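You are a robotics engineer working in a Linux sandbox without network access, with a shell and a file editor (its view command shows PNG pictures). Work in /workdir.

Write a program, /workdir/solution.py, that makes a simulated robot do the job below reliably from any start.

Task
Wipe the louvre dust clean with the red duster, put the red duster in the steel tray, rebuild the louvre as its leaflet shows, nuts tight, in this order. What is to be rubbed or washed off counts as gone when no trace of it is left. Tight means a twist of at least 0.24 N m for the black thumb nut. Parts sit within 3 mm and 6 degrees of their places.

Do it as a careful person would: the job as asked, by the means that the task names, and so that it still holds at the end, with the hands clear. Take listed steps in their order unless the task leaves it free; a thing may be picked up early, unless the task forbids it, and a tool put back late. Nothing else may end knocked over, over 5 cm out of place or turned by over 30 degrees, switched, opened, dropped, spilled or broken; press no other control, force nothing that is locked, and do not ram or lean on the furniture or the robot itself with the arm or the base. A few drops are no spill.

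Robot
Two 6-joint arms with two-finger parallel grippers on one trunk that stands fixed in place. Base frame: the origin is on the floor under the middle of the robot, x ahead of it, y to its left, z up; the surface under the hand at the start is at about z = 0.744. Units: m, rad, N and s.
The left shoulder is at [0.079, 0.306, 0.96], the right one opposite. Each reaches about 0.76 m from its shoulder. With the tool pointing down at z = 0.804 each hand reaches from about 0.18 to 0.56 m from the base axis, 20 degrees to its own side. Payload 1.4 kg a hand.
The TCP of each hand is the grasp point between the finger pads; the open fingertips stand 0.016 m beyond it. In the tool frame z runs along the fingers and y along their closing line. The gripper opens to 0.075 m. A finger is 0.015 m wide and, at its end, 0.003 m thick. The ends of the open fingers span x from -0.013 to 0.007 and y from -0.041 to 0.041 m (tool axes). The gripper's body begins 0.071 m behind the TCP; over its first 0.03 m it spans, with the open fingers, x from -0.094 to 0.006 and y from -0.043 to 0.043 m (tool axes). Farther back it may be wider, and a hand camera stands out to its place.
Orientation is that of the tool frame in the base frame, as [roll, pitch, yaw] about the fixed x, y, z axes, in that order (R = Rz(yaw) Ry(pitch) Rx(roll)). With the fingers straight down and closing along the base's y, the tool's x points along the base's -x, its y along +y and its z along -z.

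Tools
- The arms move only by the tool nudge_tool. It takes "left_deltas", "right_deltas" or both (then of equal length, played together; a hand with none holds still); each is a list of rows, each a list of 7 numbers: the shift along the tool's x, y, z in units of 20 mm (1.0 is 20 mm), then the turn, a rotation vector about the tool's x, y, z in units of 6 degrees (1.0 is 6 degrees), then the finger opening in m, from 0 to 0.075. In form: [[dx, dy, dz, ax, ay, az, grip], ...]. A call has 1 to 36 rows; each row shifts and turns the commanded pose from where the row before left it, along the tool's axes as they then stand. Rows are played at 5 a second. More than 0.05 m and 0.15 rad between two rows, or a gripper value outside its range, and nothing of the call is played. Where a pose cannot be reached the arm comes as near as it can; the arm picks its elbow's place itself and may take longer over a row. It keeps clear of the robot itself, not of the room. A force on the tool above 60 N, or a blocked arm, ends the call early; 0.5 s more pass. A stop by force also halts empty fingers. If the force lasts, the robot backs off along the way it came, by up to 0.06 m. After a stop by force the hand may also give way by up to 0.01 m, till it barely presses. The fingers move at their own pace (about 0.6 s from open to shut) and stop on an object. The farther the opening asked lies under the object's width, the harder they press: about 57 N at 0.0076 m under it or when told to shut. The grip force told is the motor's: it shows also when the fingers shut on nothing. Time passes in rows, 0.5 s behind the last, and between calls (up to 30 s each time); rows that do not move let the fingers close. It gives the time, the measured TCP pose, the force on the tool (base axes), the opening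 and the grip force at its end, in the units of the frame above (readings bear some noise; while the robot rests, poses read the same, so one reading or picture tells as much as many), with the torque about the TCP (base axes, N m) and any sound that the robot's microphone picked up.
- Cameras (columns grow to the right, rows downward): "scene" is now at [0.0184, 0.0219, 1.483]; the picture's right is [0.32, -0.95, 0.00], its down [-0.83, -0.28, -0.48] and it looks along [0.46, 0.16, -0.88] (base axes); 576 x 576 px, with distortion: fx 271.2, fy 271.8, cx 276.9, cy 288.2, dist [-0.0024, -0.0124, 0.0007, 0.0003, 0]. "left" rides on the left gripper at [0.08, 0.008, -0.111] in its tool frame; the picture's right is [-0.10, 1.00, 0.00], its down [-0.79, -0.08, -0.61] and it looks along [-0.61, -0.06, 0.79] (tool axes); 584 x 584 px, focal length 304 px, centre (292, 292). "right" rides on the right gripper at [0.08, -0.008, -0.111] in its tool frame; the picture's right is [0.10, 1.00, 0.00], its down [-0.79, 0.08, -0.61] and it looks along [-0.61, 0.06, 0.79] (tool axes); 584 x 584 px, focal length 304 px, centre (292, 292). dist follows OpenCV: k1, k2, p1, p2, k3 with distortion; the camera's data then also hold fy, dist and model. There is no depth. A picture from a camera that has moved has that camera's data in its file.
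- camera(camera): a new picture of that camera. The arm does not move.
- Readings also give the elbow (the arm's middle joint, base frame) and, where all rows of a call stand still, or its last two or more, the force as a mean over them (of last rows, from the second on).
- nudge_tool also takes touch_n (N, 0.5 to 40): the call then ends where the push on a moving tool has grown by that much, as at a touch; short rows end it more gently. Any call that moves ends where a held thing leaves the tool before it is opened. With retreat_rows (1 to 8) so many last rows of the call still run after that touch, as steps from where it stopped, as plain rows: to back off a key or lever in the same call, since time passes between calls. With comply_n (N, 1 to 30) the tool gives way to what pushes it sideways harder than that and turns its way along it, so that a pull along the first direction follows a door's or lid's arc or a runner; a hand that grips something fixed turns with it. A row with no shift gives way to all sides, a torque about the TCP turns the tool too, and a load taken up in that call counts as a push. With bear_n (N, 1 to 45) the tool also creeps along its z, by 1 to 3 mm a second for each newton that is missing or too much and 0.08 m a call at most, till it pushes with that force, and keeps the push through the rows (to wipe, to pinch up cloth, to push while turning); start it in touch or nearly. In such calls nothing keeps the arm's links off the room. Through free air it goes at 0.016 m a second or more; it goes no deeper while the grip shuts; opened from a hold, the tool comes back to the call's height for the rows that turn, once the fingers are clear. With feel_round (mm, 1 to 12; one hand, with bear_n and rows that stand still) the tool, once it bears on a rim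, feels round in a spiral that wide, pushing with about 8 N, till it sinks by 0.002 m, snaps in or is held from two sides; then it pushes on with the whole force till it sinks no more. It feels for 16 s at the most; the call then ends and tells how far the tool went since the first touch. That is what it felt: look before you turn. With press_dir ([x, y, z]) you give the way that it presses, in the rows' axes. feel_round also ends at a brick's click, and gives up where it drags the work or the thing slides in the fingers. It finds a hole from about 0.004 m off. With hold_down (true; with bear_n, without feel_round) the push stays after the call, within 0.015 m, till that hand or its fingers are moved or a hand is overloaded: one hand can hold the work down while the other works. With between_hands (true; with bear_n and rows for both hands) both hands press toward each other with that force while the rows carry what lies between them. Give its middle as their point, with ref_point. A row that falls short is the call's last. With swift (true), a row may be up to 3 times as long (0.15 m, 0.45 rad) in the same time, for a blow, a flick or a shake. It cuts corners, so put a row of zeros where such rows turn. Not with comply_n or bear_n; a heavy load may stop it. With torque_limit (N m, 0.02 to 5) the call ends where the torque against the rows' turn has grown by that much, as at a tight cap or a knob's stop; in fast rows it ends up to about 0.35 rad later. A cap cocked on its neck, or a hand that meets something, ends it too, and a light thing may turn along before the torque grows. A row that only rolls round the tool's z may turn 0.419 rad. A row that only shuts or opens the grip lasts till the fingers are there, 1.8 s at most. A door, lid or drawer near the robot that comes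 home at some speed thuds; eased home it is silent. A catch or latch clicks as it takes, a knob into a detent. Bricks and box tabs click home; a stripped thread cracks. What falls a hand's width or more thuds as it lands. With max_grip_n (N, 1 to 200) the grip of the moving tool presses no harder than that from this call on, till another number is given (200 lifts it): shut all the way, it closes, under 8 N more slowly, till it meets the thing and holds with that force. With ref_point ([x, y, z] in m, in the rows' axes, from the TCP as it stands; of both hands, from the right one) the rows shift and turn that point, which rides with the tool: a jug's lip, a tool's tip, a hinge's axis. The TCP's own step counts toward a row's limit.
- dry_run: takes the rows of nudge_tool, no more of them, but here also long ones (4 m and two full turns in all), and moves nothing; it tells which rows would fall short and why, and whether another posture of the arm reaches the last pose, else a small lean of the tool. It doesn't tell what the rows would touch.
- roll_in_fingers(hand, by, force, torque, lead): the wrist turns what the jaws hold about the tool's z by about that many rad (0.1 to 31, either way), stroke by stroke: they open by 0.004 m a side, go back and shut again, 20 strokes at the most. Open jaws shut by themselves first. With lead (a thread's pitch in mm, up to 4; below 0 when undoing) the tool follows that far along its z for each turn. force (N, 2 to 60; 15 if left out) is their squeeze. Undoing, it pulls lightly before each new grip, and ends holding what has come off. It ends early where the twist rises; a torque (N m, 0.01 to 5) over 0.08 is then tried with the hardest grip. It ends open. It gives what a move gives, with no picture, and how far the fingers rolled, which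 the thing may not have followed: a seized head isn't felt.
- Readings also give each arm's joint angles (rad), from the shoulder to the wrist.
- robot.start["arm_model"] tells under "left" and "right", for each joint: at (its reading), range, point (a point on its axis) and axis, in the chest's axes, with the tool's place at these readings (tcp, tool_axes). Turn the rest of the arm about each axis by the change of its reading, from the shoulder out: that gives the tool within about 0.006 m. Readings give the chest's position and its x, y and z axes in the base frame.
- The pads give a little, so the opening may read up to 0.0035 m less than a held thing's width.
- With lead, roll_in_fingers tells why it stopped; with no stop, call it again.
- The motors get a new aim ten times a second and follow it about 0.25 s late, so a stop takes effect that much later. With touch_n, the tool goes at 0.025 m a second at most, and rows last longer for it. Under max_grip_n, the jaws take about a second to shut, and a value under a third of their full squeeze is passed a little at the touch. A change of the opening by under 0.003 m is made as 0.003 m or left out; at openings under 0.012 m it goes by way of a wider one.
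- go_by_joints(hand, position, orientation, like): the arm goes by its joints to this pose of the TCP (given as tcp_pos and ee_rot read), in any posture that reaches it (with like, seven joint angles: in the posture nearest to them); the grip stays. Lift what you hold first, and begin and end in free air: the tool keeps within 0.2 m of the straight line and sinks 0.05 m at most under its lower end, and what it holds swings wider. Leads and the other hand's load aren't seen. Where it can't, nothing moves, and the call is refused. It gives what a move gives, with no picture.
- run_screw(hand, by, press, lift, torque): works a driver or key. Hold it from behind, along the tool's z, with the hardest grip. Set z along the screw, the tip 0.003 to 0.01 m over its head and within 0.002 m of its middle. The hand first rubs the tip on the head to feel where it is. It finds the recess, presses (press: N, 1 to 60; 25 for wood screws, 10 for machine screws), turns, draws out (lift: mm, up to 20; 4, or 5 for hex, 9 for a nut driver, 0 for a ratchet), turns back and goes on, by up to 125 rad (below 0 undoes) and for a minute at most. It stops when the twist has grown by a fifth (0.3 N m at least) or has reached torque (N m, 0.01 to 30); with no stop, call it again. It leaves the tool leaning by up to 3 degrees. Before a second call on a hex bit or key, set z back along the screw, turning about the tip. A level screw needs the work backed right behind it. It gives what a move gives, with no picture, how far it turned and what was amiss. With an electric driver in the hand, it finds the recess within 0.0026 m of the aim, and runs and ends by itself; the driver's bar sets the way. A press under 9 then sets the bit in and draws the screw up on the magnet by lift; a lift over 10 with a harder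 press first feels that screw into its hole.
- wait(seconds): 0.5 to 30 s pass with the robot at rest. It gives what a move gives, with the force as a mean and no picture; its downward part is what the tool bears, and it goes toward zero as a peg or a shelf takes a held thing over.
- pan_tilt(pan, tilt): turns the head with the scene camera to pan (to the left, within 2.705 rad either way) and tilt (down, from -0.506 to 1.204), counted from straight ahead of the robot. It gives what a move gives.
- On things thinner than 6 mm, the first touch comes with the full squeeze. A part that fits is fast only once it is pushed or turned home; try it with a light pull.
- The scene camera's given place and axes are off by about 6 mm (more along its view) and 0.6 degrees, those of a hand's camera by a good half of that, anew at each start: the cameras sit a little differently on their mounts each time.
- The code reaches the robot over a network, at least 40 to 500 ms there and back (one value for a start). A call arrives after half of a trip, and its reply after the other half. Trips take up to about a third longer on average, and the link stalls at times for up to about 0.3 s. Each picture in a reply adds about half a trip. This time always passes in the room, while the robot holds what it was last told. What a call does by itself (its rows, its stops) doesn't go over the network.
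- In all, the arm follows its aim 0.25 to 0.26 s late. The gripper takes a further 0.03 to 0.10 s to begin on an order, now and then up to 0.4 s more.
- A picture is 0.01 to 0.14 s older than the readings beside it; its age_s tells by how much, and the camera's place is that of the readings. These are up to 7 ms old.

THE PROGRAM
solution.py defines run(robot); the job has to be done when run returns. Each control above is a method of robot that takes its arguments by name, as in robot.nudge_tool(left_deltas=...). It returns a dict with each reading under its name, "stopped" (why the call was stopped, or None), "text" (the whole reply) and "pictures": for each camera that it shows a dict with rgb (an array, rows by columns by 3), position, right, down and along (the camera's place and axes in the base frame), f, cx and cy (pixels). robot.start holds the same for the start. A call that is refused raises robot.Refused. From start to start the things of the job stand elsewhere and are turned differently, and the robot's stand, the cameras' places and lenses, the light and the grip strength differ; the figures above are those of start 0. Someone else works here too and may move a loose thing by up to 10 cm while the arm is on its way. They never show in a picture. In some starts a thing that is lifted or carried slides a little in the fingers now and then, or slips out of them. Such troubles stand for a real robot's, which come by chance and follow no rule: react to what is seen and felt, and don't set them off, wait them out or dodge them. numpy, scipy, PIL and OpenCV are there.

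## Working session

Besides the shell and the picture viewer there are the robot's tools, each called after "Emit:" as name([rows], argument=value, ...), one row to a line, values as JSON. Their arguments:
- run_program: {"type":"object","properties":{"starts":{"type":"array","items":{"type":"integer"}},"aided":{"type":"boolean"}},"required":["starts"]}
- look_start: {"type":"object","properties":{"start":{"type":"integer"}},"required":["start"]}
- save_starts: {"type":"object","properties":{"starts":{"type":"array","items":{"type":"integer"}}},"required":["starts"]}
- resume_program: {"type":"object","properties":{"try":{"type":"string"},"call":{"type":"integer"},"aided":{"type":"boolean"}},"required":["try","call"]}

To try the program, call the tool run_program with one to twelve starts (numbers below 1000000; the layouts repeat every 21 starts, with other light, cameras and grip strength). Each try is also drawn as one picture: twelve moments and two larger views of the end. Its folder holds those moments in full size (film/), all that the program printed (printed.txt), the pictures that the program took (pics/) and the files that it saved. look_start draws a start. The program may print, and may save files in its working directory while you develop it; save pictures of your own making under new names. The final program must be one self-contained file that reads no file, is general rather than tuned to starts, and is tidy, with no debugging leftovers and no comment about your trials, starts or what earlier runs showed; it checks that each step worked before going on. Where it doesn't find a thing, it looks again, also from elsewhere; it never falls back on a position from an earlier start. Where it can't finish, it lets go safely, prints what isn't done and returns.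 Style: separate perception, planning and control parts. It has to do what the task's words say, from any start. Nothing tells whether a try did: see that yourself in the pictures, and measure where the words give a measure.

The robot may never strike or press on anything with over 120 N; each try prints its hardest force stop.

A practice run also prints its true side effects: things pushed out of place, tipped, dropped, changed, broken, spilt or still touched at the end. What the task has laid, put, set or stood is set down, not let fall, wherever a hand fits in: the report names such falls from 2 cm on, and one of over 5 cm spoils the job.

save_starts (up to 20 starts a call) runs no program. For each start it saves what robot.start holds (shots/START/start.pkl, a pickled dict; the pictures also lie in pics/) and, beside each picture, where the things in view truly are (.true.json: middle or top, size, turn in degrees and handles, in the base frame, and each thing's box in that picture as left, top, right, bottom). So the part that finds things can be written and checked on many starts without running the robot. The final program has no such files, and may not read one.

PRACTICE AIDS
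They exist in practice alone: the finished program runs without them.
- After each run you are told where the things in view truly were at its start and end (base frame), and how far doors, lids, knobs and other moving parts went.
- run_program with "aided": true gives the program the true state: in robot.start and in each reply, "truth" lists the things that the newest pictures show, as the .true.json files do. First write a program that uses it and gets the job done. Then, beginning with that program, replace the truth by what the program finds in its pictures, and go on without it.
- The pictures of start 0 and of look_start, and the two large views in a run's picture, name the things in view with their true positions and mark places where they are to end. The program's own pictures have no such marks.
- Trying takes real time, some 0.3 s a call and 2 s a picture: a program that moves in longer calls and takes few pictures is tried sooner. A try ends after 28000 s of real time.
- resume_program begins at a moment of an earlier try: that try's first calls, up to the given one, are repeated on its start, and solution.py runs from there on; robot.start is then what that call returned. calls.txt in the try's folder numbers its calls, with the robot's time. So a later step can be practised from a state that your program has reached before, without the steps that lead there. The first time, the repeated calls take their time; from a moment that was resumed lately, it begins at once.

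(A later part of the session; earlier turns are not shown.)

View /workdir/v/a.png

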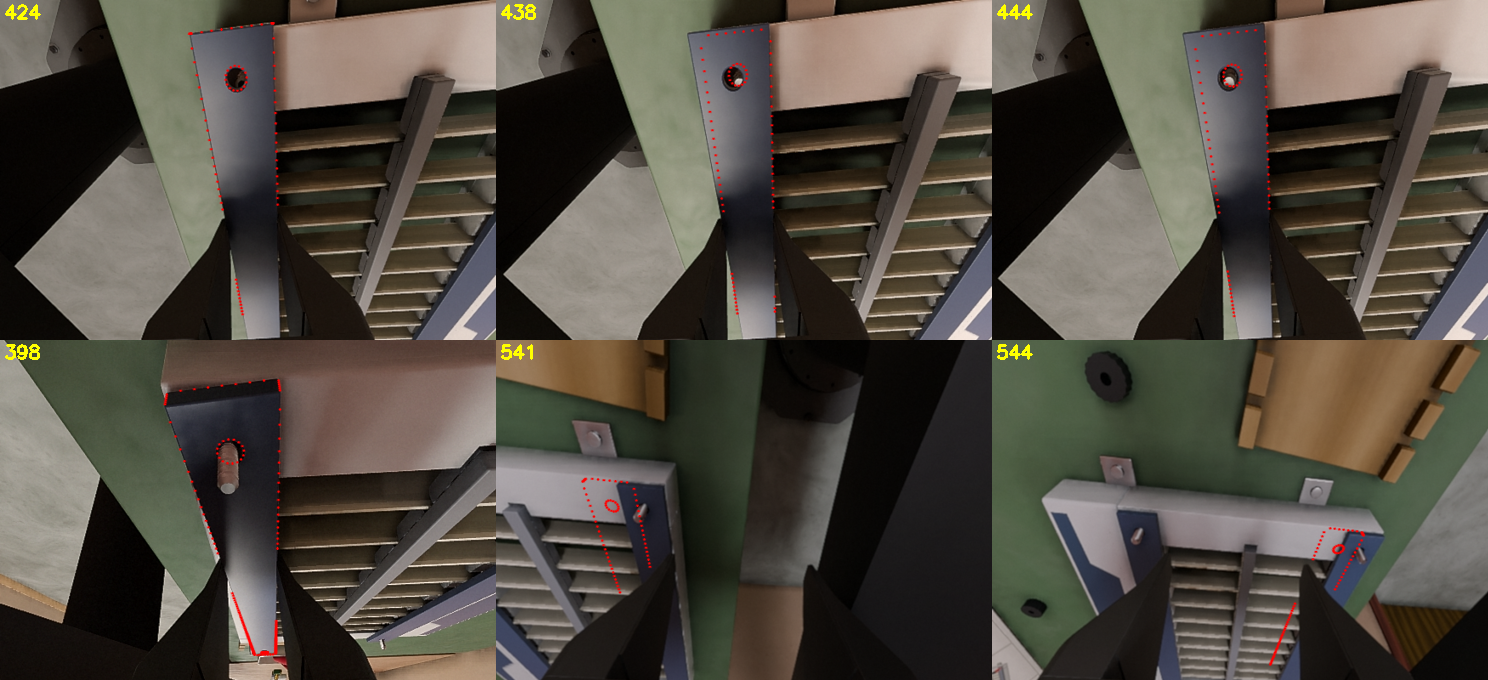

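```bash
cd /workdir/dev; cat > t36.py <<'E'
"""poise and insertion statistics"""
import glob,re,sys,numpy as np,collections
np.set_printoptions(precision=1,suppress=True,linewidth=200)
D=collections.defaultdict(list);num=lambda s:[float(x) for x in re.findall(r'-?\d+\.?\d*',s)]
for f in sorted(glob.glob('/workdir/keep/'+sys.argv[1]+'/log.txt')):
    P=None
    for l in open(f):
        m=re.match(r'\[(\d+)\] +(.*)',l)
        if not m: continue
        n,t=int(m[1]),m[2]
        if t.startswith('pic'): yaw=np.radians(num(t.split('yaw')[1])[0]);n0=n
        if t.startswith('held'): dz=(num(t.split('true')[1])[2]-num(t.split('mine')[1])[2]) if "'true'," in t else np.nan
        if t.startswith('poise'): P=num(t);comb=0;calls=n-n0
        if t.startswith('comb'): comb+=1
        if t.startswith('in ') and 'tray' not in t:
            c,s=np.cos(yaw),np.sin(yaw);D[t.split()[2]].append([c*P[1]+s*P[2],-s*P[1]+c*P[2],P[3],calls,comb,'True' in t,num(t.split('[')[1])[2],dz if abs(dz)<12 else np.nan])
for k,A in D.items():
    A=np.array(A);print(k,len(A),'mean',np.nanmean(A,0),'sd',np.nanstd(A,0),'combs',np.bincount(A[:,4].astype(int)),'fail',(A[:,5]==0).sum());print('   z',np.percentile(A[A[:,5]==1,6],[0,10,25,50,75,90,95,100]))
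A=np.array(D['rip']);print(np.sort(A[:,6]))
E
python t36.py '02[237]*'
```

```text
ane 297 mean [-0.7  0.1 -0.9  4.7  0.2  1.  11.7 -0.2] sd [0.8 0.6 1.  2.3 0.6 0.2 2.  1.1] combs [252  20  25] fail 9
   z [ 8.7 10.3 10.9 11.4 12.  12.5 13.1 15.6]
bar 44 mean [-0.6 -0.1 -1.3  8.6  1.2  0.8  2.9 -1.7] sd [1.1 1.4 1.4 3.  0.8 0.4 2.4 1.8] combs [11 12 21] fail 11
   z [-0.4  0.2  0.6  1.3  2.7  5.5  5.9  6.1]
rip 73 mean [-0.9 -0.7 -2.8  9.9  0.5  0.9 10.6 -3.3] sd [1.3 1.5 2.2 4.1 0.7 0.3 4.9 2.2] combs [42 22  9] fail 6
   z [ 4.6  7.2  8.4  8.9 10.  14.  14.6 15.1]
nut 117 mean [-0.6 -0.  -0.9  6.6  0.4  1.   5.8 -0.1] sd [0.6 0.4 1.1 2.9 0.5 0.2 1.7 0.8] combs [72 43  2] fail 4
   z [-0.1  4.6  5.1  5.5  5.9  6.4  7.1 11.3]
[ 4.6  4.9  5.4  6.1  7.   7.   7.1  7.2  7.3  7.3  7.4  7.5  7.9  8.2  8.2  8.2  8.4  8.4  8.4  8.5  8.5  8.5  8.5  8.7  8.7  8.7  8.8  8.8  8.8  8.9  8.9  8.9  8.9  8.9  9.   9.   9.1  9.1  9.1
  9.2  9.3  9.4  9.4  9.4  9.4  9.5  9.6  9.8  9.8 10.  10.  10.1 10.1 10.2 10.4 10.7 10.9 11.7 12.9 13.9 14.1 14.1 14.6 14.6 14.6 15.  15.1 18.6 20.4 20.9 21.8 29.9 34.1]
```

```bash
cd /workdir; ./lg 027_start76 335 408 | grep -v "fingers\|SLID" | cut -c1-170 | head -24; ./lg 027_start76 684 760 | grep -v "fingers\|SLID" | cut -c1-140 | head -34; ./lg 027_start48 654 765 | grep -v "fingers\|SLID" | cut -c1-150 | head -16; ./lg 027_start97 39 65 | cut -c1-170
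```

```text
335  seen [0 1.3]
335 sits True ['true' ([0.8 2.6 1.0] 0)]
335 == bringing the nuts within reach t 614.2 real 913
339 stock strip(40447) strip(45385) [1 1 2 0 0 4]
339 grasp left 0.88 [-36.2 441.9 -4.8] yaw 3.7 tilt 20.0 roll 0.0 -> [-40 76.2 14.1] yaw -90.0 tilt 20.0 roll 0.0 |[-1.3 -1 -1.2] 1.5
348 held fit 74/104/220 [0 0.1 0 0.1 0.1 -0.4] ['true' ([-42 5.3 13.0] 4)] mine [-42.9 2.5 22.8 -90]
355 grasp left 2.76 [-37.8 131.9 16.4] yaw -90.2 tilt 40.0 roll 0.0 -> [172.7 297.8 72.9] yaw -15.0 tilt 21.0 roll 0.0 |[-1.9 0.6 -1.8] 1.7
360 ROUTE GAP -30.1
364 held fit 114/140/220 [0 -0.4 0 0.4 0 0.6] ['true' ([278.5 250.9 79.0] 12)] mine [275.8 252.8 82.8 -17.5]
364 drag left [171.8 297.9 71.7] yaw -14.8 tilt 10.4 roll -0.5 [-146.82 39.34 -0]
376 held fit 46/86/220 [0 -0.2 0 -0.2 0 -0.1] ['true' ([-42.5 -32.1 28.0] 4)] mine [-43.8 -28.2 27.8 -89.4] |[-5.1 4.5 8] 7.3
382 stock nut(106549) nut(167260) nut(-123176) nut(379243) [1 1 2 0 0 4]
385 grasp left 2.99 [-45.3 104.1 17.4] yaw -89.7 tilt 40.0 roll -0.0 -> [158.8 301.8 77.5] yaw -15.0 tilt 21.0 roll 0.0 |[-1.8 1.3 -1.4] 1.6
390 ROUTE GAP -28.9
394 held fit 49/165/220 [0 0 0 0.1 -0.1 0] ['true' ([281.5 264.5 47.0] 21)] mine [271.3 268 56.7 -15.8]
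394 drag left [167.7 297.2 68.2] yaw -14.9 tilt 21.1 roll -0.7 [-146.82 39.34 -0]
402 held fit 45/166/220 [0 1.7 0 -0.1 0 -0.4] ['true' ([-41.8 37.7 21.0] 2)] mine [-41.6 50.1 26.1 -89.5] |[0.4 -1.3 6] 5.1
408 stock nut(107549) nut(167260) nut(-123176) nut(279270) [1 1 2 0 0 4]
408 == fitting trim strip 1 t 789.4 real 1044
 |[1.5 -3.2 5.8] 1.5
684 comb 4.0 |[-2.3 0.9 -3.9] -1.4
687 in True nut [-8.5 -0.4 -0.1] |[-3 6.1 -4.9] 1.0
696  seen False
696 sits False ['true' ([-85.8 150.5 12.0] 0)]
696 TROUBLE the thumb nut is not seen down in its seat
702  seen False
702 sits False ['true' ([-85.8 150.5 12.0] 0)]
704 stock [1 1 0 0 0 0]
706 stock [1 1 0 0 0 0]
708 stock [1 1 0 0 0 0]
710 stock [1 1 0 0 0 0]
713 stock nut(153163) [1 1 0 0 0 1]
716 stock [1 1 0 0 0 0]
718 stock [1 1 0 0 0 0]
718 TROUBLE the thumb nut is not where it was seen |[-0.2 0.5 1.5] -0.4
725  seen False
725 sits False ['true' ([-85.8 150.5 12.0] 0)]
727 stock [1 1 0 0 0 0]
729 stock [1 1 0 0 0 0]
731 stock [1 1 0 0 0 0]
733 stock [1 1 0 0 0 0]
736 stock [1 1 0 0 0 0]
739 stock [1 1 0 0 0 0]
742 stock [1 1 0 0 0 0]
744 stock nut(44169) nut(-30171) [1 1 0 0 0 2]
744 TROUBLE no hand can get at the thumb nut
750  seen False
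750 sits False ['true' ([-85.8 150.5 12.0] 0)]
752 stock [1 1 0 0 0 0]
754 stock [1 1 0 0 0 0]
756 stock [1 1 0 0 0 0]
758 stock [1 1 0 0 0 0]

654  seen [0.1 0.4]
654 sits True ['true' ([-87.1 148 12.0] 0)]
654 == fitting and tightening nut 4 t 1246.8 real 1288
657 stock nut(25932) [1 1 0 0 0 1]
657 drag right [274.6 36.1 -14.4] yaw 115.4 tilt 0.0 roll -36.0 [-31.61 -15.04 -0] |[1.5 0.8 2.1] 1.4 |[2.6 -0.2 1.9] -1.0
664 stock nut(23620) [1 1 0 0 0 1]
667 stock [1 1 0 0 0 0]
669 stock nut(23719) [1 1 0 0 0 1]
672 stock nut(23620) [1 1 0 0 0 1]
675 stock [1 1 0 0 0 0]
677 stock nut(23620) [1 1 0 0 0 1]
680 stock nut(23620) [1 1 0 0 0 1]
683 stock [1 1 0 0 0 0]
685 stock nut(23720) [1 1 0 0 0 1]
688 stock nut(23620) [1 1 0 0 0 1]

39 dust 0.41 0
39 dust left False
39 == putting the duster in the tray t 93.3 real 394 |[-0.4 0.4 -0.6] 0.6
44 fingers 0.0348 0.1
48 stock duster(55-482) tray(32-464) [1 1 2 9 1 4]
48 in tray False ((0.8) array([15.25 -25.15]))
48 TROUBLE the duster does not lie inside the tray
48 pinch right 0.0 [56 -484 -16] yaw -38.2 tilt -0.0 roll 0.0 [54.9 -482.4 -1 0] |[-1.7 -0.2 9.7] 6.3
54  MOVED tray [30 -464] by [2 -8 0] None
54 fingers 0.0077 48.9 |[-1.4 -0.8 -1.1] 0.7
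61 fingers 0.0346 0.0
65 stock duster(32-469) tray(36-472) [1 1 2 9 1 4]
65 in tray True ((0.99) array([-2.29 4.33]))
65 == clearing the frame's opening t 144.1 real 528
```

```bash
cd /workdir/dev; ../lg 027_start76 663 684 | cut -c1-200|tail -4; ../lg 027_start76 815 824 | tail -3|cut -c1-200; python t29.py 375 4 027_start76 667,668,669,670,671,672,673,674,675,676,693,696,364,394 027_start48 667,669 027_start97 48; python t33.py old2 new2 8
```

```text
671 fingers 0.0227 33.3
676 held fit 21/35/44 [0 0.1 0 7.1 0 1.6] ['true' ([-85.8 150.5 12.0] 0)] mine [-86.6 -155.5 40.1 -75.2]
683  poise [0 -0.3 0.2 -0.2] |[1.5 -3.2 5.8] 1.5
684 comb 4.0
822 == finish t 1847.5 real 1741 |[-1.1 1.1 -2.7] -0.3
824 PRINT Not done as the thumb nut is not where it was seen: fitting and tightening nut 4.
824 END t 1854.0 real 1744 left 1Traceback (most recent call last):
  File "/workdir/dev/t33.py", line 3, in <module>
    A,B=[{r[:4]:r[4:] for r in pickle.load(open(f'/tmp/{t}.pkl','rb'))} for t in sys.argv[1:3]]
                                           ~~~~^^^^^^^^^^^^^^^^^^^^^^
FileNotFoundError: [Errno 2] No such file or directory: '/tmp/new2.pkl'
```

View /workdir/v/a.png

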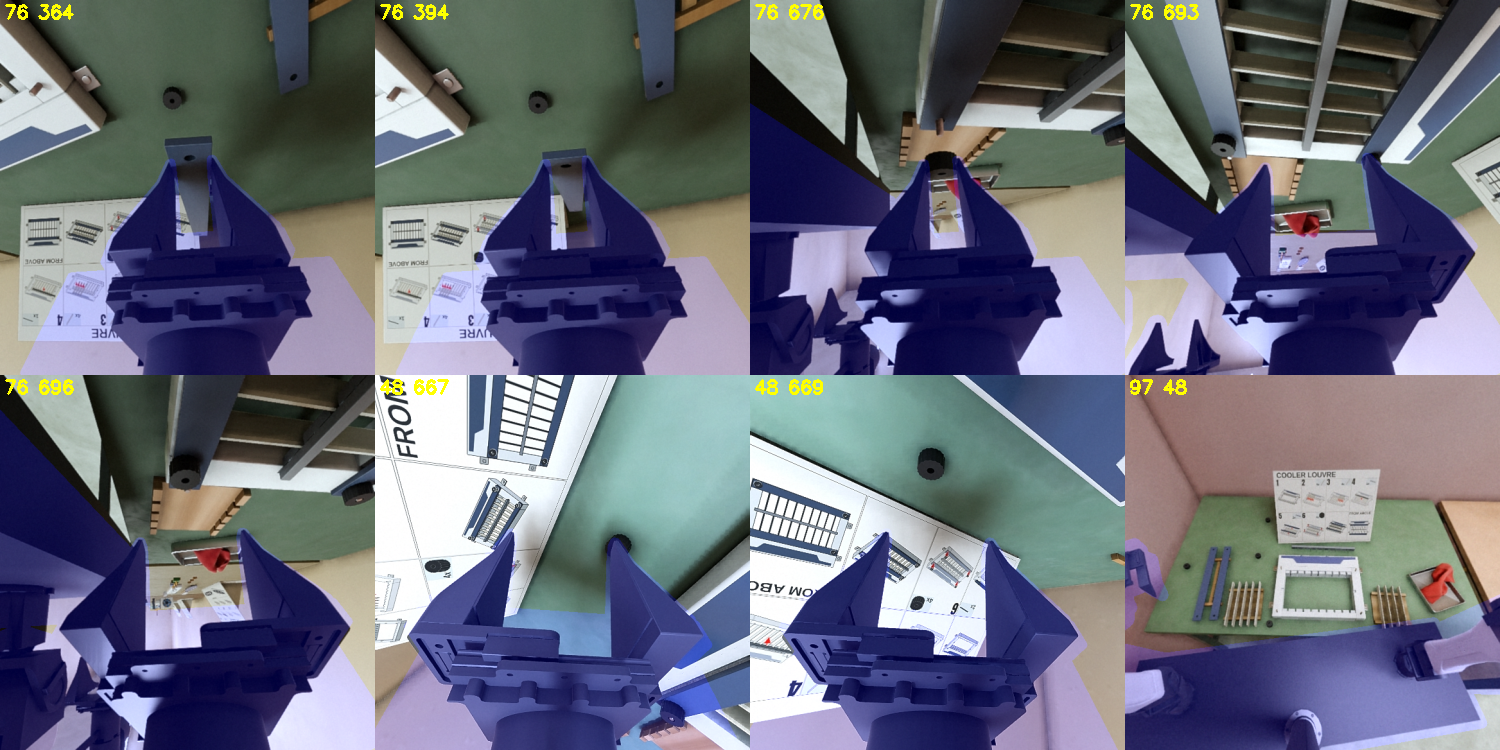

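```bash
cd /workdir/dev; grep -h "held fit.*/44 " ../keep/02[237]*/log.txt | python -c "
import sys,re,numpy as np
A=np.array([[float(x) for x in re.findall(r'-?\d+\.?\d*',l)[1:10]] for l in sys.stdin]);s=A[:,0]/A[:,1]
print(len(A),np.percentile(s,[0,5,25,50]).round(2),[(round(a,2),b,c) for a,b,c in zip(s.tolist(),A[:,6].tolist(),A[:,8].tolist()) if abs(b)>2 or a<.7])"; python t33.py old2 new2 8; ps aux | grep -c t32
```

```text
163 [0.52 0.73 0.9  1.  ] [(0.6, 0.2, -0.4), (0.97, 3.2, -0.3), (1.0, 2.3, -0.5), (1.0, 2.1, -0.7), (0.85, 3.7, 0.4), (1.0, 3.1, -0.3), (1.0, 2.9, -0.6), (1.0, 3.5, -0.5), (0.64, 3.1, -0.0), (0.52, 1.7, -0.6), (0.81, 4.6, -0.3), (0.58, 3.4, -0.3), (0.97, 2.3, 0.1), (1.0, 2.4, 0.2), (0.97, 3.0, 0.3), (0.94, 3.8, 0.6), (1.0, 2.2, -0.1), (1.0, 3.2, -0.2), (1.0, 2.5, -0.5), (0.6, 7.1, 1.6), (1.0, 2.9, -0.2)]
4Traceback (most recent call last):
  File "/workdir/dev/t33.py", line 3, in <module>
    A,B=[{r[:4]:r[4:] for r in pickle.load(open(f'/tmp/{t}.pkl','rb'))} for t in sys.argv[1:3]]
                                           ~~~~^^^^^^^^^^^^^^^^^^^^^^
FileNotFoundError: [Errno 2] No such file or directory: '/tmp/new2.pkl'
```

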